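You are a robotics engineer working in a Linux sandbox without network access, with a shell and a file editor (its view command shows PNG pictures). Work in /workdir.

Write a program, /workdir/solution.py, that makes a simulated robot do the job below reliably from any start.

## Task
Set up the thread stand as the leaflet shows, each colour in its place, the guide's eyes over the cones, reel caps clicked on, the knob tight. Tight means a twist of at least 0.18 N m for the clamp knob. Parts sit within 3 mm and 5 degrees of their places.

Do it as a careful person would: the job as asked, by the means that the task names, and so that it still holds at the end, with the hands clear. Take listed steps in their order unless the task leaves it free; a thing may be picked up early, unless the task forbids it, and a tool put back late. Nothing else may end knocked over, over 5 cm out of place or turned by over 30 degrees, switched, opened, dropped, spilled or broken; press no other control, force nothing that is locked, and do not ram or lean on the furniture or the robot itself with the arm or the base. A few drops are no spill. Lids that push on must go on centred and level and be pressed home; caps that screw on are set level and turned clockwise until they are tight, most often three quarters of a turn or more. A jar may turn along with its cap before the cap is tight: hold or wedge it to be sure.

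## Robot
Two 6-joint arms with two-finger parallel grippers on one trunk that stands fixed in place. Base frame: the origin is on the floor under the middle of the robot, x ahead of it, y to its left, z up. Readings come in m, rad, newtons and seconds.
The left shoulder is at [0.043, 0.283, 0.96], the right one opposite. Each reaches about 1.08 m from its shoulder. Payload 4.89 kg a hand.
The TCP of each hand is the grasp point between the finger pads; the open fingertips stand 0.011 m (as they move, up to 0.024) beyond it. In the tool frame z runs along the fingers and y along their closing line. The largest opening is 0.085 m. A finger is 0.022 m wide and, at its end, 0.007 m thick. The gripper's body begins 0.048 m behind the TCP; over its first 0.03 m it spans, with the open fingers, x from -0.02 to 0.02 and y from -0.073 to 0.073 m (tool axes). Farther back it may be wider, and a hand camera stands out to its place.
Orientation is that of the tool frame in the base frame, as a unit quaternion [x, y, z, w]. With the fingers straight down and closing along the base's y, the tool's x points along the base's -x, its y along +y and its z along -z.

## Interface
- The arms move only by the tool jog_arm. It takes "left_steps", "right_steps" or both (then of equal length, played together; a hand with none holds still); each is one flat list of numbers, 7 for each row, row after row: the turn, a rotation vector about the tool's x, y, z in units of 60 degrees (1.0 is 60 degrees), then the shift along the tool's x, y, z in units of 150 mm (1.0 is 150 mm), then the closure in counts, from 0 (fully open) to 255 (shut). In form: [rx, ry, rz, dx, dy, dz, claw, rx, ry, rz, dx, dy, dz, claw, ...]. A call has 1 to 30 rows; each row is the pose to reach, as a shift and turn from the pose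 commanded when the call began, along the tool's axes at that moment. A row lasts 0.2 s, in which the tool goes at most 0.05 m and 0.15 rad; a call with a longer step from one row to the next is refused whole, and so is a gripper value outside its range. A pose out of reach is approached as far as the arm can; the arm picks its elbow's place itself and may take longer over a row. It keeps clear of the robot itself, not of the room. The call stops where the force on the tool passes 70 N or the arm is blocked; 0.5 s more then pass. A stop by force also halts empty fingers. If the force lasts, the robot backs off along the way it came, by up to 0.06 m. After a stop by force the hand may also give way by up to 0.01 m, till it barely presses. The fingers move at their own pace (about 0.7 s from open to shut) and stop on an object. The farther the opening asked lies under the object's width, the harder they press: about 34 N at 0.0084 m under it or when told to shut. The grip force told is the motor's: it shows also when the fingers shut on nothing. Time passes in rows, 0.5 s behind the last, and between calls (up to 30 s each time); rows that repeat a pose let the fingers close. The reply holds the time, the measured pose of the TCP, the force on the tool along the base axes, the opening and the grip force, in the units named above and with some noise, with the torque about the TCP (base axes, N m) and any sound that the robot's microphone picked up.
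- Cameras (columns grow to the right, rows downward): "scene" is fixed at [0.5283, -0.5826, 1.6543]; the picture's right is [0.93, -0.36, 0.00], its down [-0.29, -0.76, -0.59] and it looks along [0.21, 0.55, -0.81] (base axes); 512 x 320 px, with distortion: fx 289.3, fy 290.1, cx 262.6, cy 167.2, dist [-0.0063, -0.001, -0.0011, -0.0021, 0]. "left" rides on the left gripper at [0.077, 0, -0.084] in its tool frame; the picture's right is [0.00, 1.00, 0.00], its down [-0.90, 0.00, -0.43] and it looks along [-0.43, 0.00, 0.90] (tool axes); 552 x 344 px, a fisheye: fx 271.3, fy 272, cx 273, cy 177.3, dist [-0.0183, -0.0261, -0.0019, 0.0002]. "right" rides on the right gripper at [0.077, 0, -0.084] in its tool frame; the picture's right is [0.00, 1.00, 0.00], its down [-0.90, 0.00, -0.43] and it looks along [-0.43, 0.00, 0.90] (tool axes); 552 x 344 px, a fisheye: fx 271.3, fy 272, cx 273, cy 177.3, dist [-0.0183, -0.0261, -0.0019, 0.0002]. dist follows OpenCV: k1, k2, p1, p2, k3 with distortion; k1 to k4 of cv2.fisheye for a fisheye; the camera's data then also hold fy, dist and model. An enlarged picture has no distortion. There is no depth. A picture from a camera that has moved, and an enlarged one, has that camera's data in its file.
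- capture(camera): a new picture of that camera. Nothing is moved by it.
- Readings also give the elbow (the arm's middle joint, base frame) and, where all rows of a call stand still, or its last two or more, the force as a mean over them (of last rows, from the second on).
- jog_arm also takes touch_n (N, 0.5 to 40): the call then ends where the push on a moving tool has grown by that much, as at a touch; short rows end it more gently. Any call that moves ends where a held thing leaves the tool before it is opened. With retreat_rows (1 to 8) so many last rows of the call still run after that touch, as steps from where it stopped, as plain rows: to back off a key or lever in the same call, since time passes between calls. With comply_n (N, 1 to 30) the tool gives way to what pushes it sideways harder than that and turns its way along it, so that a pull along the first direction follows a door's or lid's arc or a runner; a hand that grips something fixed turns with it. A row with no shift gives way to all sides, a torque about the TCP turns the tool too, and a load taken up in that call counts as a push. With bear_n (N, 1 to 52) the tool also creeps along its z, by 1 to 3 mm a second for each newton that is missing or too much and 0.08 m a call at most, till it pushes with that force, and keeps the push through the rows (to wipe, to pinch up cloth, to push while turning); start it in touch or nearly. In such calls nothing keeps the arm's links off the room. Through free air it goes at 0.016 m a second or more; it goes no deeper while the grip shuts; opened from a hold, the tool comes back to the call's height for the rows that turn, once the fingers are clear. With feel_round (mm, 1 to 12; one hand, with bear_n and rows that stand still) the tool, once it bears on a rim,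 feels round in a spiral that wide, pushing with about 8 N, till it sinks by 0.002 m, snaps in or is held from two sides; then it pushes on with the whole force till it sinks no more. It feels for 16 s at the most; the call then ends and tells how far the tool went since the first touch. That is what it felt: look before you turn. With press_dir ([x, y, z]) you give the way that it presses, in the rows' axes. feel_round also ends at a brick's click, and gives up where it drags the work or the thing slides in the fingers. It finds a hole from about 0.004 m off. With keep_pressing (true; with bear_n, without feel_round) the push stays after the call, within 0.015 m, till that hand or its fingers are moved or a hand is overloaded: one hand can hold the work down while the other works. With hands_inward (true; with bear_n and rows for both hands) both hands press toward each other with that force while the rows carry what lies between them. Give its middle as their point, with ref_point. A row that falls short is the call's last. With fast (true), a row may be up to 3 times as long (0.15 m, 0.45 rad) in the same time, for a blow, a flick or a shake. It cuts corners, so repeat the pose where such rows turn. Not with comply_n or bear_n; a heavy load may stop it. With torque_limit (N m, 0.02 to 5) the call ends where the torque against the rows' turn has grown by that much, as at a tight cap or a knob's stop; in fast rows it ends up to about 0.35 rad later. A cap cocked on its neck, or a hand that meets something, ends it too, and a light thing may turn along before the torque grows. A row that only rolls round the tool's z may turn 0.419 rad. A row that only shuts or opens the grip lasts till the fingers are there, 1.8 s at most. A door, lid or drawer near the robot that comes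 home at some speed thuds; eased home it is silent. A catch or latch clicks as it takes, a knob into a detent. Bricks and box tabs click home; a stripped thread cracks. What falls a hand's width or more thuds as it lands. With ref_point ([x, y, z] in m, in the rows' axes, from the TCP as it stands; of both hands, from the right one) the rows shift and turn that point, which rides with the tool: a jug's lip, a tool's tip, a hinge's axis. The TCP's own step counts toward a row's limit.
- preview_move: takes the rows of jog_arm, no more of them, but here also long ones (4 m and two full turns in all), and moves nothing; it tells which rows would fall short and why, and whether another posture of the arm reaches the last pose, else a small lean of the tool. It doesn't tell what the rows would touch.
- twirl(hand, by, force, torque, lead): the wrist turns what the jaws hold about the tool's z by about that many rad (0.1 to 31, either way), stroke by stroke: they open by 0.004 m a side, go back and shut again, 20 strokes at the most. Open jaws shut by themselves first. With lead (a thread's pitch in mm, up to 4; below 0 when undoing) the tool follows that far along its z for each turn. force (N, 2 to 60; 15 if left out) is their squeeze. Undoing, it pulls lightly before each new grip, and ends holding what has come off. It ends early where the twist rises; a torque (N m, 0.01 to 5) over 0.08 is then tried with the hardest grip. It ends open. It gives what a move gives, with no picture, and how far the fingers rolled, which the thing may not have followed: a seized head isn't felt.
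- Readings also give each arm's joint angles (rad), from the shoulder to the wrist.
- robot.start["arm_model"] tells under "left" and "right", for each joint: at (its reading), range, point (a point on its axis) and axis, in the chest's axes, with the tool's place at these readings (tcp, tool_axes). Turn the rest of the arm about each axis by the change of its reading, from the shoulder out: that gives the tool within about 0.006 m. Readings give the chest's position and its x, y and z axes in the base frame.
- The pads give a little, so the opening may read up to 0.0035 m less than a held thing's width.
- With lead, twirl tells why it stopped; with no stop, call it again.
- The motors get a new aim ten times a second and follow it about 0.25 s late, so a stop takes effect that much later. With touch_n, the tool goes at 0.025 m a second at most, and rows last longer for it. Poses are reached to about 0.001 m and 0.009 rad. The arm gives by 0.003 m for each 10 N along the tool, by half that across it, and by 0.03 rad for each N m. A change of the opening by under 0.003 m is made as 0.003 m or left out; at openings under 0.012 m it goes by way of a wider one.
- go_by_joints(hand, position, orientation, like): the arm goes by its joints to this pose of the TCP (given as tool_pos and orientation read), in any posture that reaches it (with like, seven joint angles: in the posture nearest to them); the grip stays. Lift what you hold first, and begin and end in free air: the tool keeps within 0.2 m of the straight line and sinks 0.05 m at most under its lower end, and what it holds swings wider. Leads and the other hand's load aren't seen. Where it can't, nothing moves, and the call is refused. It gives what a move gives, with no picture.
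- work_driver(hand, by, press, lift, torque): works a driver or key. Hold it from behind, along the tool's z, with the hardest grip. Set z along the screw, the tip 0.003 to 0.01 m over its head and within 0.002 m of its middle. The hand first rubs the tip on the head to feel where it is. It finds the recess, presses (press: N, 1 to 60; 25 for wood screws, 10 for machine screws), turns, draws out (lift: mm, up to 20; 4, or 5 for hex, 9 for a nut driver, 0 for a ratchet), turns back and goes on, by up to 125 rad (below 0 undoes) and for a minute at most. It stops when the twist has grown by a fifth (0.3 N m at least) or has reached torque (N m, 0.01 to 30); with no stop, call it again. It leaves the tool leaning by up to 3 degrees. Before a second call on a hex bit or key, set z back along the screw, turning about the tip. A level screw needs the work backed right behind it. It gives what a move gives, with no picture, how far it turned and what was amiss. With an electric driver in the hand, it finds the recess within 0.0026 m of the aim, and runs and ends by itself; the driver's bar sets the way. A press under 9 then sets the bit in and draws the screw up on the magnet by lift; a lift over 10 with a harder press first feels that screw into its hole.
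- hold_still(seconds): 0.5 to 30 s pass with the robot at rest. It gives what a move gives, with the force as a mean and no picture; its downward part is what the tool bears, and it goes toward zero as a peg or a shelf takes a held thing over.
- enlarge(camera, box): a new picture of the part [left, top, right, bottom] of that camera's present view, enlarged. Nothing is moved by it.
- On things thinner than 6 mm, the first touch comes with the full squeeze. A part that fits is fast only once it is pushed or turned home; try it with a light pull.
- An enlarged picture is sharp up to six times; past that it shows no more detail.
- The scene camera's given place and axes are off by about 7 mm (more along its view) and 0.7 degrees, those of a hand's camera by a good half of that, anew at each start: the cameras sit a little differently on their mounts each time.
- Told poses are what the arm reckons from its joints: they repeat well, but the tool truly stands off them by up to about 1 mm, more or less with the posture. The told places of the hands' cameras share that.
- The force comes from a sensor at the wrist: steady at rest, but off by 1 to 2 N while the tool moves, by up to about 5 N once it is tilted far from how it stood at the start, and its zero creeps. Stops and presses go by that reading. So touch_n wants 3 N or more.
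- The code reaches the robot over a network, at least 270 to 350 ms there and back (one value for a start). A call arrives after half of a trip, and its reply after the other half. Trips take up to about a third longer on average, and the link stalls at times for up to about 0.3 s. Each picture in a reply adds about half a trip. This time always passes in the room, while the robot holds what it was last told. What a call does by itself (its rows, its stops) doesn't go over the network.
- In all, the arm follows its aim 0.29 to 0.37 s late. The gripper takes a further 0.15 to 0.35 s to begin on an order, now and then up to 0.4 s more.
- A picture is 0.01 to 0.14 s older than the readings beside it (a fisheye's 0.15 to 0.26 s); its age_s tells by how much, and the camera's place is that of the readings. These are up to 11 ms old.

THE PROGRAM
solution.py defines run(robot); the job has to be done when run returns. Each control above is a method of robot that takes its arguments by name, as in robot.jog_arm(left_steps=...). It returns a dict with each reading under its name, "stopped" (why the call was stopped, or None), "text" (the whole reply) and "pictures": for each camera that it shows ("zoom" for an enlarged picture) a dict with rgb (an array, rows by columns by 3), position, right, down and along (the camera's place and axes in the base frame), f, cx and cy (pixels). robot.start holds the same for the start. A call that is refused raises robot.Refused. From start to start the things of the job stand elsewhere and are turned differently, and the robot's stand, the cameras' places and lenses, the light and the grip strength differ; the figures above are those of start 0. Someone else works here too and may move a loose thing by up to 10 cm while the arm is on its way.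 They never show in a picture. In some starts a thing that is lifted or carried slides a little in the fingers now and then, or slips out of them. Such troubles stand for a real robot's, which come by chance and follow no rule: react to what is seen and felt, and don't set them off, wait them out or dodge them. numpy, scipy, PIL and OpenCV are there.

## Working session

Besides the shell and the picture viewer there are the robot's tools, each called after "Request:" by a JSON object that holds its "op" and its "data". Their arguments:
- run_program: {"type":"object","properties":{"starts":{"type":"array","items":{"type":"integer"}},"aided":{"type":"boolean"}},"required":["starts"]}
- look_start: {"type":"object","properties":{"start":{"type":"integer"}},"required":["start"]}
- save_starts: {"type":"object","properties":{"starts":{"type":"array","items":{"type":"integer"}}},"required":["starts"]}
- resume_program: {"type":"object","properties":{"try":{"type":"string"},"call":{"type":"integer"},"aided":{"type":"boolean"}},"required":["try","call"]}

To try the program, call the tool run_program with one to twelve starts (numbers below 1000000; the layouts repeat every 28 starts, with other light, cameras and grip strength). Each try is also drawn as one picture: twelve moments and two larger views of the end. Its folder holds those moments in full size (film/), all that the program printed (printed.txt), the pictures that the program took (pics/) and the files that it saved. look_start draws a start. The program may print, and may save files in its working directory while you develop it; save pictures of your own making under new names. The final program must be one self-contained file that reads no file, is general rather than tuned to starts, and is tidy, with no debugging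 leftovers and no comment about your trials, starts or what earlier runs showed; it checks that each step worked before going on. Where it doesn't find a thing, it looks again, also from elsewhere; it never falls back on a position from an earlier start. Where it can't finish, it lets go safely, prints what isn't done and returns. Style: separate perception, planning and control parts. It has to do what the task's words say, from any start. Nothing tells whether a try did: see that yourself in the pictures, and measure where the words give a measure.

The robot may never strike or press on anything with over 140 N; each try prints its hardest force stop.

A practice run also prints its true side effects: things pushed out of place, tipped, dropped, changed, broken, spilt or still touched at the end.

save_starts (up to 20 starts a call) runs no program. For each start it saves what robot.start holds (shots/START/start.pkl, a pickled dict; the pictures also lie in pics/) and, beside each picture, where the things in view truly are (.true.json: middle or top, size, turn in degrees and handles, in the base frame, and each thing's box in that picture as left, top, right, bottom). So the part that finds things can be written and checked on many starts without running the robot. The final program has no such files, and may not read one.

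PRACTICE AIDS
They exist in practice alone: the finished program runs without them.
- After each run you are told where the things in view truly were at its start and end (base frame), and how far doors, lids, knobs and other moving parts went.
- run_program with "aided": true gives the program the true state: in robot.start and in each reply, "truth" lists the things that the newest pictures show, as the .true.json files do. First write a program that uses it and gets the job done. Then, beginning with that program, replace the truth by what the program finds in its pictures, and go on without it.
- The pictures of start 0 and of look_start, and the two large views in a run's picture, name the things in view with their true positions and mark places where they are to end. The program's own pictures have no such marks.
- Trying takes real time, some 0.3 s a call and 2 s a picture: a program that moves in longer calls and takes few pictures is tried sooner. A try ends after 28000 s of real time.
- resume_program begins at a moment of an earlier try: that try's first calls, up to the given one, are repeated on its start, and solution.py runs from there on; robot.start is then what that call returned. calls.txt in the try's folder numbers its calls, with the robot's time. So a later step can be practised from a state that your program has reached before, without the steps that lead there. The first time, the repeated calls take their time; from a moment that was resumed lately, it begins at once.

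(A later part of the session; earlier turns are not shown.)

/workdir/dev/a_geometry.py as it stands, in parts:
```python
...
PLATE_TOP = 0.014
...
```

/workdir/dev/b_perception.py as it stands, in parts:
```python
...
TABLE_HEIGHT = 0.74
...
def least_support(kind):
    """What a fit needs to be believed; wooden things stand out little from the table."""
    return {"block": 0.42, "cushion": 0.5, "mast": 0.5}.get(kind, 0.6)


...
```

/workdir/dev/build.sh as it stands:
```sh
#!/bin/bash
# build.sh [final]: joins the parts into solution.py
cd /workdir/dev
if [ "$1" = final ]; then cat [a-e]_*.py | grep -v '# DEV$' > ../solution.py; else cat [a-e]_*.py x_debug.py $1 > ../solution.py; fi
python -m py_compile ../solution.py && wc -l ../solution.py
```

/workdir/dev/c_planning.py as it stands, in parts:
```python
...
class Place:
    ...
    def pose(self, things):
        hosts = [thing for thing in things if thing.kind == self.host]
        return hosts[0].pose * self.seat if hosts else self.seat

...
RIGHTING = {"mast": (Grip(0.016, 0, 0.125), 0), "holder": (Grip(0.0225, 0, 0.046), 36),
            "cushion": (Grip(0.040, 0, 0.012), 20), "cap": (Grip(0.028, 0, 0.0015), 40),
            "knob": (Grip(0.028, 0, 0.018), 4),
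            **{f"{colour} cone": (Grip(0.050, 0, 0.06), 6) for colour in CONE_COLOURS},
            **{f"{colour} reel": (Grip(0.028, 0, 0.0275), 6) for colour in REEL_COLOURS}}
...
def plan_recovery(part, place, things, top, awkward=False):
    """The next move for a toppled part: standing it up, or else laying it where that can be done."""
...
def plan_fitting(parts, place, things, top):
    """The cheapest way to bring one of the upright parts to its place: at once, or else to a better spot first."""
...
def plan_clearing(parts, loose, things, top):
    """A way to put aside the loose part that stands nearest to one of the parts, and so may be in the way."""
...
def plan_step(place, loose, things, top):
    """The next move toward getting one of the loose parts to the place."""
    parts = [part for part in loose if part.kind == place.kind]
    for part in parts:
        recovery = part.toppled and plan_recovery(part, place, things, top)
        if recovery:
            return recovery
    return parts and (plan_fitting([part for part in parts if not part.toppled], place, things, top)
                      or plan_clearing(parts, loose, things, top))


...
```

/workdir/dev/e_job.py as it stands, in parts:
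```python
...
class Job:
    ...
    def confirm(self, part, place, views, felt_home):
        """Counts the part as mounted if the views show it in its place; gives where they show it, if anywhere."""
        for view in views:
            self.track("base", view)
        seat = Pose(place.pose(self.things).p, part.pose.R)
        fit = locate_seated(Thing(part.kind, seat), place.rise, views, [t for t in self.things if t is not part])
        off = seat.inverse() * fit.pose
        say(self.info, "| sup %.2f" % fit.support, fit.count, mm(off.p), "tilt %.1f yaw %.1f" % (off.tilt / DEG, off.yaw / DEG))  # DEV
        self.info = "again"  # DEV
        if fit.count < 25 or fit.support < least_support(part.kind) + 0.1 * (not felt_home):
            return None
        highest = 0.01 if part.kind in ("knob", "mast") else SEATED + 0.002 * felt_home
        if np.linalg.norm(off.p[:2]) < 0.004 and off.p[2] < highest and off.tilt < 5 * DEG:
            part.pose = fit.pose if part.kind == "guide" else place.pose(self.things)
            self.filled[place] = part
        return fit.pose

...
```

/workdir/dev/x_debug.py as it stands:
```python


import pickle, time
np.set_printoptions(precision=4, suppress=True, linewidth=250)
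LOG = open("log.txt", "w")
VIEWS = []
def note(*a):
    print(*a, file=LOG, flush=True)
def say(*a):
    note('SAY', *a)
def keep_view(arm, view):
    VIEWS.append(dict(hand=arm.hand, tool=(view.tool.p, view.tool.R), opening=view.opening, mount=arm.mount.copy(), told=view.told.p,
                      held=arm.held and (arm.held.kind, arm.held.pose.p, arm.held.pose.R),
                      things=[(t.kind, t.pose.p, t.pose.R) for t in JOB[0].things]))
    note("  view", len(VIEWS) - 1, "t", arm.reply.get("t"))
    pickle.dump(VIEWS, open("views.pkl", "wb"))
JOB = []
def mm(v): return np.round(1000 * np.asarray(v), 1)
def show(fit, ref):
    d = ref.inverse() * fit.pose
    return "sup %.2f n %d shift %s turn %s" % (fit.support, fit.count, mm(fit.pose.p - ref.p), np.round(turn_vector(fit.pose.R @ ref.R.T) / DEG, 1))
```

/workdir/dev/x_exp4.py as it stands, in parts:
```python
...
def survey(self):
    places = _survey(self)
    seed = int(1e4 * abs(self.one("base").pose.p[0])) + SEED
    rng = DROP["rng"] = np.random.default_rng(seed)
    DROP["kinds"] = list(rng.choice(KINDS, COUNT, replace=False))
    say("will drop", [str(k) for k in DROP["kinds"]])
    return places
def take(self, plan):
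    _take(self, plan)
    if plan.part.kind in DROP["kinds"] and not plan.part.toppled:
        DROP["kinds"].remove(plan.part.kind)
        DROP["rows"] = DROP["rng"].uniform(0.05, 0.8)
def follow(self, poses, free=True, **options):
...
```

Request:
{"op": "run_program", "data": {"starts": [127,148,167]}}

```text
start 127: the program ran to its end; ended at 1237 s after 506 calls; force stops 0; side effects: none; picture: runs/023_start127/film.png
truly, at the start (base frame, m): thread stand base middle [0.872, -0.032, 0.782], turned 113.0 degrees; cone holder middle [0.665, 0.092, 0.765], turned -10.0 degrees; cone holder middle [0.949, 0.182, 0.765], turned 76.0 degrees; cone holder middle [0.724, 0.332, 0.765], turned 55.0 degrees; red overlock cone middle [0.62, 0.233, 0.796], turned 6.0 degrees; yellow overlock cone middle [0.762, 0.2, 0.796], turned 8.0 degrees; blue overlock cone middle [0.897, 0.387, 0.796], turned 170.0 degrees; green cotton reel middle [0.708, -0.518, 0.767], turned 89.0 degrees; purple cotton reel middle [0.93, -0.475, 0.767], turned 62.0 degrees; pin cushion middle [0.794, -0.387, 0.758], turned -61.0 degrees; guide mast middle [0.885, -0.356, 0.849], turned -94.0 degrees; thread guide middle [0.672, -0.116, 0.747], turned 77.0 degrees; reel cap middle [0.978, -0.245, 0.748], turned 93.0 degrees; reel cap middle [0.853, -0.499, 0.748], turned 116.0 degrees; clamp knob middle [0.724, -0.261, 0.752], turned -5.0 degrees; mast block middle [0.885, -0.356, 0.756], turned -94.0 degrees
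truly, at the end (base frame, m): thread stand base middle [0.871, -0.032, 0.782], turned 113.0 degrees; cone holder middle [0.9, -0.118, 0.779], turned -27.0 degrees; cone holder middle [0.864, -0.035, 0.779], turned -22.0 degrees; cone holder middle [0.829, 0.047, 0.779], turned 57.0 degrees; red overlock cone middle [0.9, -0.118, 0.814], turned -21.0 degrees; yellow overlock cone middle [0.864, -0.036, 0.814], turned -75.0 degrees; blue overlock cone middle [0.828, 0.048, 0.814], turned 143.0 degrees; green cotton reel middle [0.958, -0.103, 0.781], turned 122.0 degrees; purple cotton reel middle [0.937, -0.053, 0.781], turned 95.0 degrees; pin cushion middle [0.884, 0.066, 0.772], turned -128.0 degrees; guide mast middle [0.818, -0.055, 0.857], turned -65.0 degrees; thread guide middle [0.839, -0.045, 0.941], turned 113.0 degrees; reel cap middle [0.958, -0.104, 0.817], turned 106.0 degrees; reel cap middle [0.937, -0.053, 0.817], turned 158.0 degrees; clamp knob middle [0.818, -0.055, 0.96], turned -10.0 degrees
holder: the holder is not where it was
The thread stand is set up.

start 148: the program ran to its end; ended at 1204 s after 506 calls; force stops 0; side effects: none; picture: runs/023_start148/film.png
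truly, at the start (base frame, m): thread stand base middle [0.85, 0.023, 0.782], turned -176.0 degrees; cone holder middle [0.638, 0.186, 0.765], turned 148.0 degrees; cone holder middle [0.746, 0.2, 0.765], turned -158.0 degrees; cone holder middle [0.955, 0.288, 0.765], turned 106.0 degrees; red overlock cone middle [0.721, 0.314, 0.796], turned 68.0 degrees; yellow overlock cone middle [0.987, 0.411, 0.796], turned -113.0 degrees; blue overlock cone middle [0.845, 0.176, 0.796], turned -53.0 degrees; green cotton reel middle [0.782, -0.419, 0.767], turned 170.0 degrees; purple cotton reel middle [0.742, -0.272, 0.767], turned 169.0 degrees; pin cushion middle [0.706, -0.135, 0.758], turned -101.0 degrees; guide mast middle [0.965, -0.233, 0.849], turned -123.0 degrees; thread guide middle [0.627, 0.025, 0.747], turned -92.0 degrees; reel cap middle [0.676, -0.29, 0.748], turned 172.0 degrees; reel cap middle [0.636, -0.158, 0.748], turned -92.0 degrees; clamp knob middle [0.626, -0.275, 0.752], turned -101.0 degrees
truly, at the end (base frame, m): thread stand base middle [0.85, 0.023, 0.782], turned -176.0 degrees; cone holder middle [0.851, 0.015, 0.779], turned -65.0 degrees; cone holder middle [0.761, 0.009, 0.779], turned 176.0 degrees; cone holder middle [0.94, 0.021, 0.779], turned 80.0 degrees; red overlock cone middle [0.941, 0.021, 0.814], turned 32.0 degrees; yellow overlock cone middle [0.851, 0.015, 0.814], turned -169.0 degrees; blue overlock cone middle [0.76, 0.01, 0.814], turned -62.0 degrees; green cotton reel middle [0.946, 0.082, 0.781], turned 153.0 degrees; purple cotton reel middle [0.892, 0.078, 0.781], turned 156.0 degrees; pin cushion middle [0.762, 0.068, 0.772], turned -157.0 degrees; guide mast middle [0.854, -0.035, 0.857], turned -176.0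 degrees; thread guide middle [0.852, -0.011, 0.941], turned -176.0 degrees; reel cap middle [0.946, 0.082, 0.817], turned 176.0 degrees; reel cap middle [0.891, 0.078, 0.817], turned -48.0 degrees; clamp knob middle [0.854, -0.035, 0.96], turned -90.0 degrees
blue cone: the left arm was stopped: stopped in row 5 (left hand): the held thing left the tool; the commanded pose is now the measured one
The thread stand is set up.

start 167: the program ran to its end; ended at 1281 s after 551 calls; force stops 0; side effects: none; picture: runs/023_start167/film.png
truly, at the start (base frame, m): thread stand base middle [0.888, -0.041, 0.782], turned -9.0 degrees; cone holder middle [0.772, 0.121, 0.765], turned 138.0 degrees; cone holder middle [1.071, 0.378, 0.765], turned 5.0 degrees; cone holder middle [0.869, 0.283, 0.765], turned 67.0 degrees; red overlock cone middle [0.726, 0.335, 0.796], turned -15.0 degrees; yellow overlock cone middle [0.812, 0.485, 0.796], turned 173.0 degrees; blue overlock cone middle [0.891, 0.161, 0.796], turned -121.0 degrees; green cotton reel middle [0.695, -0.443, 0.767], turned -14.0 degrees; purple cotton reel middle [0.699, -0.182, 0.767], turned 89.0 degrees; pin cushion middle [0.788, -0.431, 0.758], turned 109.0 degrees; guide mast middle [0.8, -0.257, 0.849], turned -121.0 degrees; thread guide middle [0.668, -0.019, 0.747], turned 80.0 degrees; reel cap middle [0.92, -0.353, 0.748], turned -138.0 degrees; reel cap middle [0.99, -0.378, 0.748], turned -137.0 degrees; clamp knob middle [0.707, -0.342, 0.752], turned -80.0 degrees; mast block middle [0.8, -0.257, 0.756], turned -121.0 degrees
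truly, at the end (base frame, m): thread stand base middle [0.887, -0.041, 0.782], turned -9.0 degrees; cone holder middle [0.889, -0.034, 0.779], turned 167.0 degrees; cone holder middle [0.978, -0.047, 0.779], turned -3.0 degrees; cone holder middle [0.8, -0.02, 0.779], turned 69.0 degrees; red overlock cone middle [0.8, -0.02, 0.814], turned -34.0 degrees; yellow overlock cone middle [0.889, -0.033, 0.814], turned 171.0 degrees; blue overlock cone middle [0.978, -0.046, 0.814], turned -117.0 degrees; green cotton reel middle [0.781, -0.077, 0.781], turned 31.0 degrees; purple cotton reel middle [0.836, -0.086, 0.781], turned 159.0 degrees; pin cushion middle [0.964, -0.103, 0.772], turned 180.0 degrees; guide mast middle [0.896, 0.016, 0.857], turned 172.0 degrees; thread guide middle [0.893, -0.007, 0.941], turned -9.0 degrees; reel cap middle [0.781, -0.078, 0.817], turned -74.0 degrees; reel cap middle [0.835, -0.086, 0.817], turned -75.0 degrees; clamp knob middle [0.896, 0.016, 0.96], turned -71.0 degrees
The thread stand is set up.
```

```bash
cd /workdir; for d in runs/023_*; do echo == $d; grep "SAY\|SETBACK" $d/log.txt | sed 's/^SAY //' | cut -c1-100 | sed 's/tilt.*//' ; done | awk '/^EMPTY/{printf "%-34s", $0; next} /^FULL/{print "   ", $0; next} /tries/{printf " | %s", substr($0,index($0,"|")+1); next} {print}' | sed 's/\[[^]]*\]//; s/  */ /g' | cut -c1-170
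```

```text
== runs/023_start127
calibrated 0.92 113.2 [ 0.8 0.9 -3.3 4.7 -2.1 -1.5] [ 4.5 -4.1 -0.7 -0. 
EMPTY mast | sup 0.17 257 | sup 0.80 132 [0.1 0.4 0. ] FULL mast | sup 0.91 257 [ 0.3 0.6 -0.2] 
EMPTY holder | sup 0.33 130 | sup 0.86 74 [ 0.6 0.4 -0.1] FULL holder | sup 0.78 146 [-0.1 -0.7 0.8] 
EMPTY holder | sup 0.32 137 SETBACK the holder is not where it was
 examined holder sup 0.89 157 
 looked round: base 0.91 missing 
 | sup 0.84 72 EMPTY holder | sup 0.28 156 [-1.7 0.7 30.3] | sup 0.84 73 [ 0.3 -0.5 0.2] FULL holder | sup 0.88 146 [-0.4 -0.2 0.1] 
EMPTY red cone | sup 0.31 252 | sup 0.99 125 [-0.1 -0. 1. ] FULL red cone | sup 0.99 252 [-0.5 0.2 0.7] 
EMPTY yellow cone | sup 0.34 251 | sup 0.99 125 [ 0.7 -0.5 0.7] FULL yellow cone | sup 0.98 252 [-0.6 0.4 0.3] 
EMPTY blue cone | sup 0.40 253 | sup 0.99 125 [-0.3 -0.2 1.3] FULL blue cone | sup 0.99 253 [0.3 0.5 0.5] 
EMPTY green reel | sup 0.21 242 | sup 0.57 14 [0.4 0.5 6.2] again | sup 0.89 231 [0.4 0.9 0.1] 
 FULL green reel | sup 0.90 234 
EMPTY purple reel | sup 0.15 201 | sup 0.97 114 [ 0.5 -0.1 0. ] FULL purple reel | sup 0.92 201 [0. 0.5 0.9] 
EMPTY cap | sup 0.56 92 | sup 0.67 6 [ 0.1 -0.1 2.1] again | sup 0.97 92 [-0. 0.2 -0.4] 
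 FULL cap | sup 0.96 92 
EMPTY cap | sup 0.60 92 | sup 0.99 46 [0. 0.2 0.1] FULL cap | sup 0.97 92 [ 2.5 -0.2 -0.4] 
EMPTY cushion | sup 0.56 100 | staged cushion r0 tries 0 h 0.4>0.4 | sup 0.94 50 [-0.1 -0.1 1. ] FULL cushion | sup 0.98 100 [ 1. -0.7 1.9] 
EMPTY guide | sup 0.27 227 | sup 0.94 79 [ 0.3 -1.3 -0.4] FULL guide | sup 0.97 227 [ 0. -0.7 0.5] 
EMPTY knob | sup 0.41 137 | sup 0.83 68 [0.5 0. 5.3] FULL knob | sup 0.87 137 [ 0.3 -0.2 6. ] 
knob height 5.6, guide askew -0.3
tight after 6.05 turns
knob height -0.3, guide askew -4.7
knob height -0.1, guide askew -4.7
knob height -0.3, guide askew -0.3
== runs/023_start148
calibrated 0.94 -176.2 [ 1.8 3.7 -1.5 6.2 2. -3. ] [-1.1 0.8 8.8 1.5 -
EMPTY mast | sup 0.22 291 | sup 0.82 114 [-0.1 0.3 -0.5] FULL mast | sup 0.85 246 [-0.3 0.8 -0. ] 
EMPTY holder | sup 0.35 143 | sup 0.89 72 [ 0.7 -0.1 -1. ] FULL holder | sup 0.84 148 [-0.4 -0.2 1.3] 
EMPTY holder | sup 0.30 156 | sup 0.85 71 [-0.2 0. 0.1] FULL holder | sup 0.86 146 [-0.3 0.5 0.2] 
EMPTY holder | sup 0.16 150 | sup 0.89 73 [ 0.6 0.4 -0.2] FULL holder | sup 0.85 146 [-0.4 -0.9 0.9] 
EMPTY red cone | sup 0.31 254 | sup 0.98 125 [0.2 0.3 0.6] FULL red cone | sup 0.96 254 [-0.8 0. 0.5] 
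EMPTY yellow cone | sup 0.39 251 | sup 0.99 125 [0.3 0.3 1.2] FULL yellow cone | sup 0.98 251 [-0.8 0.1 1.1] 
EMPTY blue cone | sup 0.31 251 SETBACK the left arm was stopped: stopped in row 5 (left hand): the held thing left the tool; the co
 examined blue cone sup 0.99 254 
 looked round: base 0.88 missing 
 | sup 0.93 125 EMPTY green reel | sup 0.25 241 [ 4.7 -2.3 64.2] | staged green reel r0 tries 0 h 0.3>0.3 | sup 0.94 116 [-0. 0.7 -0.2] FULL green reel | sup 0.95 233 [-0
EMPTY purple reel | sup 0.33 241 | sup 0.95 114 [0.1 0.9 0.6] FULL purple reel | sup 0.94 233 [-0.6 -0.2 1.2] 
EMPTY cap | sup 0.59 92 | sup 0.90 46 [-0.6 0.3 0.5] FULL cap | sup 0.99 92 [0.4 0.3 0.6] 
EMPTY cap | sup 0.49 98 | sup 0.87 48 [-0.5 0.4 0.4] FULL cap | sup 0.93 98 [0.4 0.2 0.2] 
EMPTY cushion | sup 0.57 146 | sup 0.94 48 [ 0.3 -0.1 1.2] FULL cushion | sup 1.00 106 [ 0. -0.6 0.9] 
EMPTY guide | sup 0.32 228 | sup 0.94 87 [-0.3 -2.8 -0.4] FULL guide | sup 0.93 227 [-0.8 -1.2 -1. ] 
EMPTY knob | sup 0.40 142 | sup 0.80 69 [ 1.2 -0.6 6.2] FULL knob | sup 0.79 140 [-1.2 0.4 6.4] 
knob height 5.5, guide askew 0.3
tight after 6.08 turns
knob height 0.2, guide askew -1.9
knob height 0.3, guide askew -1.9
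knob height 0.3, guide askew 0.1
== runs/023_start167
calibrated 0.90 -8.7 [ 3.3 -3. 0.8 -3.9 -0.7 1.1] [-1. -2.4 2.7 7.2 
EMPTY mast | sup 0.25 251 | sup 0.86 118 [-0. 0.6 0.2] FULL mast | sup 0.82 252 [ 0.4 -0.3 -1.2] 
EMPTY holder | sup 0.21 156 | sup 0.87 73 [ 0.3 -0.1 -0.2] FULL holder | sup 0.78 146 [0.2 0.2 0.7] 
EMPTY holder | sup 0.25 154 | sup 0.87 73 [ 0.6 0.2 -0.6] FULL holder | sup 0.80 147 [0.2 0. 0.4] 
EMPTY holder | sup 0.25 157 | staged holder l30 tries 0 h -0.7>-0.7 | sup 0.81 73 [ 0.2 -0.1 0.5] FULL holder | sup 0.80 147 [0.1 0.6 1.5] 
EMPTY red cone | sup 0.32 253 | sup 0.96 125 [ 0.6 -0.3 0.9] FULL red cone | sup 1.00 252 [ 0.7 -0.2 0.4] 
EMPTY yellow cone | sup 0.30 254 | sup 0.97 125 [-0.2 -0.1 0.9] FULL yellow cone | sup 0.99 254 [ 0.2 -0.2 0.2] 
EMPTY blue cone | sup 0.30 243 | sup 0.96 126 [0.6 0.9 0.5] FULL blue cone | sup 0.94 243 [0.5 1.4 0.1] 
EMPTY green reel | sup 0.25 242 | sup 0.94 113 [-1.4 -1.2 0.2] FULL green reel | sup 0.96 233 [0. 0.6 0.6] 
EMPTY purple reel | sup 0.23 242 | sup 0.96 111 [ 0.5 -0.4 0.6] FULL purple reel | sup 0.94 234 [0.7 1.5 1.1] 
EMPTY cap | sup 0.49 104 | sup 0.83 47 [-0.7 -0.2 0.3] FULL cap | sup 0.96 104 [ 0.2 -0.2 -0.3] 
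EMPTY cap | sup 0.53 104 | sup 0.93 46 [-0.4 0.1 0.5] FULL cap | sup 0.96 104 [ 0.5 -0.1 -0.7] 
EMPTY cushion | sup 0.39 94 | sup 0.81 47 [0.6 0.2 1.6] FULL cushion | sup 1.00 94 [-0.6 1.1 1.9] 
EMPTY guide | sup 0.42 117 | sup 0.89 91 [ 0.3 1.5 -0.9] FULL guide | sup 0.89 113 [0. 1.1 0.1] 
EMPTY knob | sup 0.47 71 | sup 0.82 74 [ 1. -2.2 5. ] FULL knob | sup 0.81 71 [ 0.9 -0.7 5.2] 
knob height 5.4, guide askew 0.2
tight after 6.14 turns
knob height -0.2, guide askew -3.1
knob height 0.0, guide askew -3.1
knob height -0.3, guide askew -0.2
```

```bash
cd /workdir; python - <<'E'
def sub(p,old,new):
    s=open(p).read(); assert s.count(old)==1,(p,old,s.count(old)); open(p,'w').write(s.replace(old,new))
sub('dev/e_job.py','''fit.support < least_support(part.kind) + 0.1 * (not felt_home):''','''fit.support < (least_support(part.kind) if felt_home else 0.68):''')
sub('dev/c_planning.py','''        recovery = part.toppled and plan_recovery(part, place, things, top)''','''        recovery = part.toppled and part.kind in RIGHTING and plan_recovery(part, place, things, top)''')
E
sed -e 's/^KINDS = .*/KINDS = ["holder", "red cone", "yellow cone", "blue cone"]/; s/^COUNT, SEED = .*/COUNT, SEED = 3, 1/; s/uniform(0.05, 0.8)/uniform(0.25, 0.8)/; s/    return places$/    return places[:7]/' dev/x_exp4.py > dev/x_exp7.py; echo 'Job.tighten = Job.straighten = lambda self, place: None' >> dev/x_exp7.py; tail -4 dev/x_exp7.py; dev/build.sh x_exp7.py
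```

```text
Arm.follow, Job.take, Job.survey = follow, take, survey
KINDS = ["holder", "red cone", "yellow cone", "blue cone"]
COUNT, SEED = 3, 1
Job.tighten = Job.straighten = lambda self, place: None
2297 ../solution.py
```

Request:
{"op": "run_program", "data": {"starts": [1,9,13,15,17,21], "aided": true}}

```text
start 1: the program ran to its end; ended at 558 s after 227 calls; force stops 0; side effects: none; picture: runs/024_start1/film.png
truly, at the start (base frame, m): thread stand base middle [0.885, 0.073, 0.782], turned 97.0 degrees; cone holder middle [0.621, 0.248, 0.765], turned 75.0 degrees; cone holder middle [0.711, 0.326, 0.765], turned -150.0 degrees; cone holder middle [0.93, 0.322, 0.765], turned -98.0 degrees; red overlock cone middle [0.779, 0.451, 0.796], turned -22.0 degrees; yellow overlock cone middle [0.883, 0.43, 0.796], turned 147.0 degrees; blue overlock cone middle [0.642, 0.498, 0.796], turned 35.0 degrees; green cotton reel middle [0.814, -0.265, 0.767], turned 126.0 degrees; purple cotton reel middle [0.748, -0.467, 0.767], turned -134.0 degrees; pin cushion middle [0.645, -0.24, 0.758], turned 35.0 degrees; guide mast middle [0.828, -0.165, 0.849], turned -114.0 degrees; thread guide middle [0.665, 0.053, 0.747], turned -62.0 degrees; reel cap middle [0.964, -0.31, 0.748], turned 78.0 degrees; reel cap middle [0.906, -0.302, 0.748], turned -65.0 degrees; clamp knob middle [0.665, -0.329, 0.752], turned -83.0 degrees; mast block middle [0.828, -0.165, 0.756], turned -114.0 degrees
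truly, at the end (base frame, m): thread stand base middle [0.885, 0.073, 0.782], turned 97.0 degrees; cone holder middle [0.889, -0.017, 0.779], turned 29.0 degrees; cone holder middle [0.878, 0.072, 0.779], turned -73.0 degrees; cone holder middle [0.867, 0.162, 0.779], turned -111.0 degrees; red overlock cone middle [0.888, -0.016, 0.814], turned -91.0 degrees; yellow overlock cone middle [0.877, 0.072, 0.814], turned 137.0 degrees; blue overlock cone middle [0.866, 0.162, 0.814], turned 2.0 degrees; green cotton reel middle [0.814, -0.265, 0.767], turned 126.0 degrees; purple cotton reel middle [0.748, -0.467, 0.767], turned -134.0 degrees; pin cushion middle [0.645, -0.24, 0.758], turned 35.0 degrees; guide mast middle [0.827, 0.066, 0.857], turned -83.0 degrees; thread guide middle [0.665, 0.053, 0.747], turned -62.0 degrees; reel cap middle [0.964, -0.31, 0.748], turned 78.0 degrees; reel cap middle [0.906, -0.302, 0.748], turned -65.0 degrees; clamp knob middle [0.665, -0.329, 0.752], turned -83.0 degrees
holder: the right arm was stopped: the held thing left the tool
red cone: the left arm was stopped: the held thing left the tool
yellow cone: the left arm was stopped: the held thing left the tool
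The thread stand is set up.

start 9: the program ran to its end; ended at 550 s after 229 calls; force stops 0; side effects: none; picture: runs/024_start9/film.png
truly, at the start (base frame, m): thread stand base middle [0.817, -0.023, 0.782], turned 92.0 degrees; cone holder middle [0.895, 0.236, 0.765], turned 127.0 degrees; cone holder middle [0.653, 0.165, 0.765], turned -71.0 degrees; cone holder middle [0.661, 0.31, 0.765], turned -137.0 degrees; red overlock cone middle [0.761, 0.369, 0.796], turned -118.0 degrees; yellow overlock cone middle [0.776, 0.484, 0.796], turned -51.0 degrees; blue overlock cone middle [1.049, 0.358, 0.796], turned -167.0 degrees; green cotton reel middle [0.662, -0.451, 0.767], turned -108.0 degrees; purple cotton reel middle [0.973, -0.005, 0.767], turned 168.0 degrees; pin cushion middle [0.916, -0.316, 0.758], turned 23.0 degrees; guide mast middle [0.794, -0.237, 0.849], turned -64.0 degrees; thread guide middle [0.655, -0.143, 0.747], turned 104.0 degrees; reel cap middle [0.661, -0.292, 0.748], turned -121.0 degrees; reel cap middle [0.827, -0.334, 0.748], turned 80.0 degrees; clamp knob middle [0.979, -0.42, 0.752], turned -163.0 degrees; mast block middle [0.794, -0.237, 0.756], turned -64.0 degrees
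truly, at the end (base frame, m): thread stand base middle [0.817, -0.023, 0.782], turned 92.0 degrees; cone holder middle [0.806, 0.066, 0.779], turned 111.0 degrees; cone holder middle [0.811, -0.113, 0.779], turned -103.0 degrees; cone holder middle [0.809, -0.023, 0.779], turned -56.0 degrees; red overlock cone middle [0.812, -0.113, 0.814], turned -156.0 degrees; yellow overlock cone middle [0.809, -0.023, 0.814], turned -58.0 degrees; blue overlock cone middle [0.806, 0.067, 0.814], turned 47.0 degrees; green cotton reel middle [0.662, -0.451, 0.767], turned -108.0 degrees; purple cotton reel middle [0.973, -0.005, 0.767], turned 168.0 degrees; pin cushion middle [0.916, -0.316, 0.758], turned 23.0 degrees; guide mast middle [0.759, -0.025, 0.857], turned 92.0 degrees; thread guide middle [0.655, -0.143, 0.747], turned 104.0 degrees; reel cap middle [0.661, -0.292, 0.748], turned -121.0 degrees; reel cap middle [0.827, -0.334, 0.748], turned 80.0 degrees; clamp knob middle [0.979, -0.42, 0.752], turned -163.0 degrees
holder: the right arm was stopped: the held thing left the tool
yellow cone: the left arm was stopped: the held thing left the tool
blue cone: the left arm was stopped: the held thing left the tool
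blue cone: the left arm was stopped: stopped in row 4 (left hand): the held thing left the tool; the commanded pose is now the measured one
The thread stand is set up.

start 13: the program ran to its end; ended at 608 s after 251 calls; force stops 0; side effects: none; picture: runs/024_start13/film.png
truly, at the start (base frame, m): thread stand base middle [0.789, 0.029, 0.782], turned -86.0 degrees; cone holder middle [0.661, 0.295, 0.765], turned 53.0 degrees; cone holder middle [1.071, 0.363, 0.765], turned 150.0 degrees; cone holder middle [0.839, 0.298, 0.765], turned -70.0 degrees; red overlock cone middle [0.922, 0.192, 0.796], turned 90.0 degrees; yellow overlock cone middle [0.744, 0.461, 0.796], turned 163.0 degrees; blue overlock cone middle [0.944, 0.289, 0.796], turned -49.0 degrees; green cotton reel middle [0.749, -0.404, 0.767], turned -104.0 degrees; purple cotton reel middle [0.849, -0.284, 0.767], turned -5.0 degrees; pin cushion middle [0.633, -0.247, 0.758], turned -75.0 degrees; guide mast middle [0.87, -0.185, 0.849], turned -75.0 degrees; thread guide middle [0.643, 0.073, 0.747], turned -90.0 degrees; reel cap middle [1.014, -0.278, 0.748], turned -76.0 degrees; reel cap middle [0.776, -0.206, 0.748], turned -79.0 degrees; clamp knob middle [0.599, -0.095, 0.752], turned 85.0 degrees; mast block middle [0.87, -0.185, 0.756], turned -75.0 degrees
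truly, at the end (base frame, m): thread stand base middle [0.789, 0.029, 0.782], turned -86.0 degrees; cone holder middle [0.791, 0.119, 0.779], turned 32.0 degrees; cone holder middle [0.803, -0.06, 0.779], turned 134.0 degrees; cone holder middle [0.797, 0.029, 0.779], turned 154.0 degrees; red overlock cone middle [0.791, 0.119, 0.814], turned 87.0 degrees; yellow overlock cone middle [0.798, 0.03, 0.814], turned 103.0 degrees; blue overlock cone middle [0.803, -0.061, 0.814], turned -87.0 degrees; green cotton reel middle [0.749, -0.404, 0.767], turned -104.0 degrees; purple cotton reel middle [0.849, -0.284, 0.767], turned -5.0 degrees; pin cushion middle [0.633, -0.247, 0.758], turned -75.0 degrees; guide mast middle [0.847, 0.033, 0.857], turned -86.0 degrees; thread guide middle [0.643, 0.073, 0.747], turned -90.0 degrees; reel cap middle [1.014, -0.278, 0.748], turned -76.0 degrees; reel cap middle [0.776, -0.206, 0.748], turned -79.0 degrees; clamp knob middle [0.599, -0.095, 0.752], turned 85.0 degrees
red cone: the left arm was stopped: the held thing left the tool
yellow cone: the left arm was stopped: the held thing left the tool
blue cone: the left arm was stopped: the held thing left the tool
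blue cone: the left arm was stopped: stopped in row 5 (left hand): the held thing left the tool; the commanded pose is now the measured one
The thread stand is set up.

start 15: the program ran to its end; ended at 572 s after 216 calls; force stops 0; side effects: none; picture: runs/024_start15/film.png
truly, at the start (base frame, m): thread stand base middle [0.872, -0.032, 0.782], turned 113.0 degrees; cone holder middle [0.665, 0.092, 0.765], turned -10.0 degrees; cone holder middle [0.949, 0.182, 0.765], turned 76.0 degrees; cone holder middle [0.724, 0.332, 0.765], turned 55.0 degrees; red overlock cone middle [0.62, 0.233, 0.796], turned 6.0 degrees; yellow overlock cone middle [0.762, 0.2, 0.796], turned 8.0 degrees; blue overlock cone middle [0.897, 0.387, 0.796], turned 170.0 degrees; green cotton reel middle [0.708, -0.518, 0.767], turned 89.0 degrees; purple cotton reel middle [0.93, -0.475, 0.767], turned 62.0 degrees; pin cushion middle [0.794, -0.387, 0.758], turned -61.0 degrees; guide mast middle [0.885, -0.356, 0.849], turned -94.0 degrees; thread guide middle [0.672, -0.116, 0.747], turned 77.0 degrees; reel cap middle [0.978, -0.245, 0.748], turned 93.0 degrees; reel cap middle [0.853, -0.499, 0.748], turned 116.0 degrees; clamp knob middle [0.724, -0.261, 0.752], turned -5.0 degrees; mast block middle [0.885, -0.356, 0.756], turned -94.0 degrees
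truly, at the end (base frame, m): thread stand base middle [0.872, -0.032, 0.782], turned 113.0 degrees; cone holder middle [0.9, -0.117, 0.779], turned -176.0 degrees; cone holder middle [0.864, -0.035, 0.779], turned -11.0 degrees; cone holder middle [0.829, 0.047, 0.779], turned 58.0 degrees; red overlock cone middle [0.9, -0.118, 0.814], turned -27.0 degrees; yellow overlock cone middle [0.864, -0.035, 0.814], turned -72.0 degrees; blue overlock cone middle [0.828, 0.048, 0.814], turned 143.0 degrees; green cotton reel middle [0.708, -0.518, 0.767], turned 89.0 degrees; purple cotton reel middle [0.93, -0.475, 0.767], turned 62.0 degrees; pin cushion middle [0.794, -0.387, 0.758], turned -61.0 degrees; guide mast middle [0.819, -0.055, 0.857], turned -67.0 degrees; thread guide middle [0.672, -0.116, 0.747], turned 77.0 degrees; reel cap middle [0.978, -0.245, 0.748], turned 93.0 degrees; reel cap middle [0.853, -0.499, 0.748], turned 116.0 degrees; clamp knob middle [0.724, -0.261, 0.752], turned -5.0 degrees
holder: the right arm was stopped: the held thing left the tool
red cone: the red cone is not where it was
red cone: the right arm was stopped: the held thing left the tool
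yellow cone: the left arm was stopped: the held thing left the tool
The thread stand is set up.

start 17: the program ran to its end; ended at 794 s after 302 calls; force stops 0; side effects: none; picture: runs/024_start17/film.png
truly, at the start (base frame, m): thread stand base middle [0.805, 0.003, 0.782], turned -93.0 degrees; cone holder middle [0.751, 0.211, 0.765], turned -41.0 degrees; cone holder middle [0.955, 0.413, 0.765], turned 86.0 degrees; cone holder middle [0.645, 0.338, 0.765], turned -44.0 degrees; red overlock cone middle [0.873, 0.258, 0.796], turned -126.0 degrees; yellow overlock cone middle [0.811, 0.42, 0.796], turned 63.0 degrees; blue overlock cone middle [0.941, 0.117, 0.796], turned 167.0 degrees; green cotton reel middle [0.609, -0.272, 0.767], turned -172.0 degrees; purple cotton reel middle [0.613, -0.114, 0.767], turned 144.0 degrees; pin cushion middle [0.785, -0.187, 0.758], turned -71.0 degrees; guide mast middle [0.899, -0.197, 0.849], turned -89.0 degrees; thread guide middle [0.626, 0.035, 0.747], turned -75.0 degrees; reel cap middle [0.931, -0.406, 0.748], turned 10.0 degrees; reel cap middle [0.817, -0.341, 0.748], turned -147.0 degrees; clamp knob middle [0.669, -0.452, 0.752], turned 29.0 degrees
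truly, at the end (base frame, m): thread stand base middle [0.805, 0.003, 0.782], turned -93.0 degrees; cone holder middle [0.8, 0.123, 0.779], turned -44.0 degrees; cone holder middle [0.955, 0.413, 0.765], turned 86.0 degrees; cone holder middle [0.818, 0.091, 0.828], turned -120.0 degrees; red overlock cone middle [0.873, 0.258, 0.796], turned -126.0 degrees; yellow overlock cone middle [0.811, 0.42, 0.796], turned 63.0 degrees; blue overlock cone middle [0.941, 0.117, 0.796], turned 167.0 degrees; green cotton reel middle [0.609, -0.272, 0.767], turned -172.0 degrees; purple cotton reel middle [0.613, -0.114, 0.767], turned 144.0 degrees; pin cushion middle [0.785, -0.187, 0.758], turned -71.0 degrees; guide mast middle [0.862, -0.001, 0.857], turned -92.0 degrees; thread guide middle [0.626, 0.035, 0.747], turned -75.0 degrees; reel cap middle [0.931, -0.406, 0.748], turned 10.0 degrees; reel cap middle [0.817, -0.341, 0.748], turned -147.0 degrees; clamp knob middle [0.669, -0.452, 0.752], turned 29.0 degrees
holder: the left arm was stopped: the held thing left the tool
holder: the holder is not where it was
holder: the holder does not sit in its place
holder: the holder does not sit in its place
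holder: the holder does not sit in its place
holder: the holder does not sit in its place
holder: the holder does not sit in its place
holder: the holder does not sit in its place
holder: the holder does not sit in its place
Stopped: the holder could not be fitted. Not done: fit the holder, fit the holder, fit the holder, fit the red cone, fit the yellow cone, fit the blue cone, tighten the knob, straighten the guide.

start 21: the program ran to its end; ended at 649 s after 262 calls; force stops 0; side effects: none; picture: runs/024_start21/film.png
truly, at the start (base frame, m): thread stand base middle [0.795, 0.059, 0.782], turned -90.0 degrees; cone holder middle [0.965, 0.137, 0.765], turned 67.0 degrees; cone holder middle [0.689, 0.403, 0.765], turned -171.0 degrees; cone holder middle [0.686, 0.274, 0.765], turned -34.0 degrees; red overlock cone middle [1.057, 0.305, 0.796], turned 70.0 degrees; yellow overlock cone middle [0.959, 0.405, 0.796], turned 90.0 degrees; blue overlock cone middle [0.894, 0.264, 0.796], turned -113.0 degrees; green cotton reel middle [0.973, -0.277, 0.767], turned -176.0 degrees; purple cotton reel middle [0.726, -0.138, 0.767], turned 15.0 degrees; pin cushion middle [0.717, -0.262, 0.758], turned -118.0 degrees; guide mast middle [0.812, -0.181, 0.849], turned -97.0 degrees; thread guide middle [0.641, 0.042, 0.747], turned -84.0 degrees; reel cap middle [0.82, -0.287, 0.748], turned 116.0 degrees; reel cap middle [0.716, -0.357, 0.748], turned 91.0 degrees; clamp knob middle [0.763, -0.496, 0.752], turned 87.0 degrees; mast block middle [0.812, -0.181, 0.756], turned -97.0 degrees
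truly, at the end (base frame, m): thread stand base middle [0.795, 0.059, 0.782], turned -90.0 degrees; cone holder middle [0.804, -0.031, 0.779], turned 67.0 degrees; cone holder middle [0.803, 0.06, 0.779], turned 33.0 degrees; cone holder middle [0.802, 0.149, 0.779], turned -42.0 degrees; red overlock cone middle [0.801, 0.149, 0.814], turned 172.0 degrees; yellow overlock cone middle [0.804, 0.06, 0.814], turned 80.0 degrees; blue overlock cone middle [0.803, -0.031, 0.814], turned -35.0 degrees; green cotton reel middle [0.973, -0.277, 0.767], turned -176.0 degrees; purple cotton reel middle [0.726, -0.138, 0.767], turned 15.0 degrees; pin cushion middle [0.717, -0.262, 0.758], turned -118.0 degrees; guide mast middle [0.854, 0.06, 0.857], turned -90.0 degrees; thread guide middle [0.641, 0.042, 0.747], turned -84.0 degrees; reel cap middle [0.82, -0.287, 0.748], turned 116.0 degrees; reel cap middle [0.716, -0.357, 0.748], turned 91.0 degrees; clamp knob middle [0.763, -0.496, 0.752], turned 87.0 degrees
holder: the left arm was stopped: the held thing left the tool
red cone: the left arm was stopped: the held thing left the tool
blue cone: the left arm was stopped: the held thing left the tool
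The thread stand is set up.
```

```bash
cd /workdir; for d in runs/024_*; do echo == $d; grep "DROP\|lies\|examined\|SETBACK" $d/log.txt | cut -c1-110 | grep -v "held thing left"; done; grep "SAY\|SETBACK\|^==\|^enter\|^press\|^refit\|strangers" runs/024_start17/log.txt | cut -c1-130 | head -70
```

```text
== runs/024_start1
SAY DROP holder share 0.56 [0.7704 0.0998 1.0152]
SAY    examined holder sup 0.90 158 [0.763  0.1153 0.7392] tilt 0
SAY DROP red cone share 0.55 [0.8355 0.2177 1.0141]
SAY    lies: red overlock cone [0.86, 0.306, 0.765] 96
SAY    examined red cone sup 0.87 374 [0.8539 0.2495 0.7704] tilt 96
SAY    examined red cone sup 0.92 373 [ 0.6433 -0.1323  0.77  ] tilt 96
SAY    examined red cone sup 0.99 253 [0.7253 0.3256 0.7393] tilt 0
SAY DROP yellow cone share 0.51 [0.8812 0.2705 0.8755]
SAY    examined yellow cone sup 0.98 251 [0.8837 0.2733 0.7395] tilt 0
== runs/024_start13
SAY DROP red cone share 0.30 [0.9231 0.1921 0.8458]
SAY    examined red cone sup 0.98 250 [0.9233 0.1914 0.7393] tilt 0
SAY DROP yellow cone share 0.52 [0.7684 0.2659 0.9742]
SAY    examined yellow cone sup 0.98 254 [0.7691 0.2655 0.7393] tilt 0
SAY DROP blue cone share 0.55 [0.8701 0.1393 1.0141]
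SAY    lies: blue overlock cone [0.963, 0.145, 0.764] 98
SAY    examined blue cone sup 0.85 358 [0.9081 0.1415 0.77  ] tilt 96
SAY    examined blue cone sup 0.80 376 [0.6614 0.289  0.7694] tilt 96
SAY    examined blue cone sup 0.98 250 [0.7147 0.2851 0.7397] tilt 0
SAY    examined blue cone sup 0.98 253 [0.7147 0.2904 0.7397] tilt 0
== runs/024_start15
SAY DROP holder share 0.52 [0.7532 0.0133 1.0157]
SAY    lies: cone holder [0.725, 0.016, 0.759] 111
SAY    examined holder sup 0.93 218 [0.7021 0.0183 0.7675] tilt 111
SAY    examined holder sup 0.95 159 [ 0.7406 -0.1578  0.7397] tilt 0
SETBACK the red cone is not where it was
SAY    examined red cone sup 1.00 253 [0.7128 0.2637 0.7401] tilt 0
SAY DROP red cone share 0.29 [0.7108 0.2595 0.9472]
SAY    examined red cone sup 1.00 253 [0.7108 0.2589 0.7398] tilt 0
SAY DROP yellow cone share 0.74 [ 0.8626 -0.0342  0.9749]
== runs/024_start17
SAY DROP holder share 0.67 [0.8    0.1223 0.8755]
SAY    examined holder sup 0.87 158 [0.7995 0.1217 0.7545] tilt 0
SETBACK the holder is not where it was
SAY    examined holder sup 0.90 158 [0.6176 0.2731 0.7403] tilt 0
SETBACK the holder does not sit in its place
SETBACK the holder does not sit in its place
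SETBACK the holder does not sit in its place
SETBACK the holder does not sit in its place
SETBACK the holder does not sit in its place
SETBACK the holder does not sit in its place
SETBACK the holder does not sit in its place
== runs/024_start21
SAY DROP holder share 0.33 [0.6895 0.4042 0.875 ]
SAY    examined holder sup 0.92 157 [0.6886 0.4037 0.7403] tilt 0
SAY DROP red cone share 0.56 [0.93   0.229  0.8745]
SAY    lies: red overlock cone [0.979, 0.143, 0.765] 96
SAY    examined red cone sup 0.88 275 [0.939  0.1817 0.7695] tilt 96
SAY    examined red cone sup 0.94 374 [0.6796 0.2771 0.7704] tilt 96
SAY    examined red cone sup 0.95 251 [0.7187 0.314  0.7397] tilt 0
SAY DROP blue cone share 0.51 [0.8469 0.1597 1.0148]
SAY    lies: blue overlock cone [0.941, 0.138, 0.764] 97
SAY    examined blue cone sup 0.84 395 [0.8875 0.1219 0.7698] tilt 96
SAY    examined blue cone sup 0.87 372 [0.6661 0.3118 0.7703] tilt 96
SAY    examined blue cone sup 0.98 252 [0.8115 0.318  0.74  ] tilt 0
== runs/024_start9
SAY DROP holder share 0.78 [ 0.811  -0.1137  0.9855]
SAY DROP yellow cone share 0.58 [0.7944 0.2102 0.8759]
SAY    examined yellow cone sup 0.98 254 [0.7948 0.2114 0.7389] tilt 0
SAY DROP blue cone share 0.73 [0.8345 0.0993 0.8744]
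SAY    lies: blue overlock cone [0.812, 0.193, 0.765] 97
SAY    examined blue cone sup 0.76 383 [0.8163 0.1386 0.7696] tilt 96
SAY    examined blue cone sup 0.96 252 [0.7277 0.3185 0.7386] tilt 0
SAY    examined blue cone sup 0.96 251 [0.7275 0.3186 0.7384] tilt 0
SAY calibrated 0.92 [0.8042 0.0015 0.7398] -93.1 [-0.1 -2.6 -8.7  4.4 -1.1 -3.5] [-3.3 -0.3  3.9 -4.1 -6.1  4.6]
SAY survey again: ['green reel'] ['red', 'yellow', 'blue'] ['green', 'purple']
SAY will drop ['yellow cone', 'blue cone', 'holder']
== mast right cost 0.6 Grip(width=0.016, floor=0.148, crossing=0.168, azimuths=(1.5707963267948966, -1.5707963267948966), offset=0
refit mast sup 0.88 n 127 shift [1.1 1.1 0.5] turn [-0.1 -0.1 -1.3]
enter 0 [0. 0. 0.] height 27.4
enter 1 [0. 0. 0.] height -0.6
SAY mast r15 tries 1 h -0.6>-0.6 | sup 0.90 124 [ 0.8  0.1 -0.2] tilt 0.2 yaw -1.2
== holder left cost 0.6 Grip(width=0.022, floor=0.0365, crossing=0.047, azimuths=None, offset=0.0, cost=0.0, spare=0.016) 0 base
refit holder sup 0.89 n 80 shift [ 0.8  0.9 -0.2] turn [0. 0. 0.]
refit holder sup 0.85 n 79 shift [ 0.5  0.1 -0.6] turn [0. 0. 0.]
SAY DROP holder share 0.67 [0.8    0.1223 0.8755]
SETBACK the left arm was stopped: the held thing left the tool
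SAY again | sup 0.25 156 [-0.3  0.8 20.1] tilt 1.4 yaw 0.0
SAY    examined holder sup 0.87 158 [0.7995 0.1217 0.7545] tilt 0
SAY    looked round: base 0.90 missing []
== holder left cost 0.6 Grip(width=0.022, floor=0.0365, crossing=0.047, azimuths=None, offset=0.0, cost=0.0, spare=0.016) 0 base
refit holder sup 0.86 n 80 shift [0.3 1.5 0. ] turn [0. 0. 0.]
refit holder sup 0.04 n 78 shift [ -7.  -11.7   0. ] turn [0. 0. 0.]
SETBACK the holder is not where it was
SAY    examined holder sup 0.90 158 [0.6176 0.2731 0.7403] tilt 0
SAY    looked round: base 0.92 missing []
== holder left cost 0.6 Grip(width=0.022, floor=0.0365, crossing=0.047, azimuths=None, offset=0.0, cost=0.0, spare=0.016) 0 base
refit holder sup 0.85 n 79 shift [ 0.   0.5 -0.4] turn [0. 0. 0.]
refit holder sup 0.83 n 79 shift [ 0.6  0.  -0.3] turn [0. 0. 0.]
enter 0 [0. 0. 0.] height 49.5
press 48.6
press 48.3
press 48.4
SAY holder l5 tries 0 h 49.5>48.4 | sup 0.94 76 [ 0.2 -0.2 48.2] tilt 2.9 yaw -0.0
SAY again | sup 0.90 146 [-0.2  0.3 49. ] tilt 2.6 yaw 0.0
SETBACK the holder does not sit in its place
SAY    looked round: base 0.90 missing []
== holder left cost 0.6 Grip(width=0.022, floor=0.0365, crossing=0.047, azimuths=None, offset=0.0, cost=0.0, spare=0.016) 0 base
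refit holder sup 0.91 n 78 shift [1.2 1.5 0.6] turn [0. 0. 0.]
enter 0 [0. 0. 0.] height 49.2
press 48.9
press 48.9
press 48.8
SAY holder l0 tries 0 h 49.2>48.8 | sup 0.94 74 [ 0.3 -0.1 47.8] tilt 2.9 yaw -0.0
SAY again | sup 0.90 147 [-0.4  0.2 48.8] tilt 2.6 yaw -0.0
SETBACK the holder does not sit in its place
SAY    looked round: base 0.91 missing []
== holder left cost 0.6 Grip(width=0.022, floor=0.0365, crossing=0.047, azimuths=None, offset=0.0, cost=0.0, spare=0.016) 0 base
refit holder sup 0.95 n 78 shift [1.2 1.5 0.3] turn [0. 0. 0.]
enter 0 [0. 0. 0.] height 49.1
press 48.6
press 48.7
press 48.6
SAY holder l0 tries 0 h 49.1>48.6 | sup 0.92 74 [ 0.4  0.4 48. ] tilt 2.8 yaw 0.0
SAY again | sup 0.88 147 [-0.2 -0.2 49. ] tilt 2.5 yaw 0.0
SETBACK the holder does not sit in its place
SAY    looked round: base 0.91 missing []
== holder left cost 0.6 Grip(width=0.022, floor=0.0365, crossing=0.047, azimuths=None, offset=0.0, cost=0.0, spare=0.016) 0 base
refit holder sup 0.97 n 79 shift [0.9 1.3 0.3] turn [0. 0. 0.]
enter 0 [0. 0. 0.] height 49.0
press 48.7
press 48.8
press 48.8
SAY holder l0 tries 0 h 49.0>48.8 | sup 0.92 74 [-0.3  0.4 48.2] tilt 3.0 yaw -0.0
SAY again | sup 0.87 147 [ 0.1 -0.5 48.9] tilt 2.9 yaw 0.0
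SETBACK the holder does not sit in its place
SAY    looked round: base 0.92 missing []
== holder left cost 0.6 Grip(width=0.022, floor=0.0365, crossing=0.047, azimuths=None, offset=0.0, cost=0.0, spare=0.016) 0 base
refit holder sup 0.96 n 78 shift [0.8 1.2 0.5] turn [0. 0. 0.]
enter 0 [0. 0. 0.] height 49.1
press 48.9
press 48.9
press 48.8
SAY holder l0 tries 0 h 49.1>48.8 | sup 0.93 73 [-0.4 -0.2 48.2] tilt 3.0 yaw -0.0
```

```bash
cd /workdir; python - <<'E'
def sub(p,old,new):
    s=open(p).read(); assert s.count(old)==1,(p,old,s.count(old)); open(p,'w').write(s.replace(old,new))
sub('dev/c_planning.py','''    """The next move toward getting one of the loose parts to the place."""
    parts = [part for part in loose if part.kind == place.kind]
    for part in parts:
        recovery = part.toppled and part.kind in RIGHTING and plan_recovery(part, place, things, top)
        if recovery:
            return recovery
    return parts and (plan_fitting([part for part in parts if not part.toppled], place, things, top)
                      or plan_clearing(parts, loose, things, top))
''','''    """The next move toward getting one of the loose parts to the place; one that has fallen goes first."""
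    parts = [part for part in loose if part.kind == place.kind]
    for part in parts:
        recovery = part.toppled and part.kind in RIGHTING and plan_recovery(part, place, things, top)
        if recovery:
            return recovery
    upright = [part for part in parts if not part.toppled]
    on_base = [part for part in upright if part.pose.p[2] > TABLE_HEIGHT + 0.7 * PLATE_TOP]
    return parts and (plan_fitting(on_base, place, things, top) or plan_fitting(upright, place, things, top)
                      or plan_clearing(parts, loose, things, top))
''')
E
sed -e 's/^KINDS = .*/KINDS = ["mast", "holder", "green reel", "purple reel", "cap", "cushion", "guide", "knob"]/; s/^COUNT, SEED = .*/COUNT, SEED = 4, 2/; s/uniform(0.05, 0.8)/uniform(0.2, 0.7)/' dev/x_exp4.py > dev/x_exp8.py; echo 'Job.tighten = Job.straighten = lambda self, place: None' >> dev/x_exp8.py; dev/build.sh x_exp7.py; grep -n "DROP holder" runs/024_start17/log.txt; grep -c "" runs/024_start17/calls.txt; sed -n 28,48p runs/024_start17/calls.txt
```

```text
2299 ../solution.py
122:SAY DROP holder share 0.67 [0.8    0.1223 0.8755]
302
28 88.2 s jog_arm
29 89.8 s jog_arm
30 92.1 s jog_arm
31 96.0 s jog_arm
32 96.3 s enlarge
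33 98.1 s jog_arm
34 101.8 s jog_arm
35 103.5 s jog_arm
36 104.9 s jog_arm
37 105.3 s enlarge
38 107.0 s jog_arm
39 111.9 s jog_arm
40 113.5 s jog_arm
41 115.9 s jog_arm
42 116.2 s enlarge
43 127.4 s jog_arm
44 132.4 s jog_arm
45 132.8 s enlarge
46 135.2 s jog_arm
47 135.6 s enlarge
48 137.2 s jog_arm
```

```bash
cd /workdir; dev/build.sh x_exp8.py; tail -3 solution.py
```

```text
2299 ../solution.py
KINDS = ["mast", "holder", "green reel", "purple reel", "cap", "cushion", "guide", "knob"]
COUNT, SEED = 4, 2
Job.tighten = Job.straighten = lambda self, place: None
```

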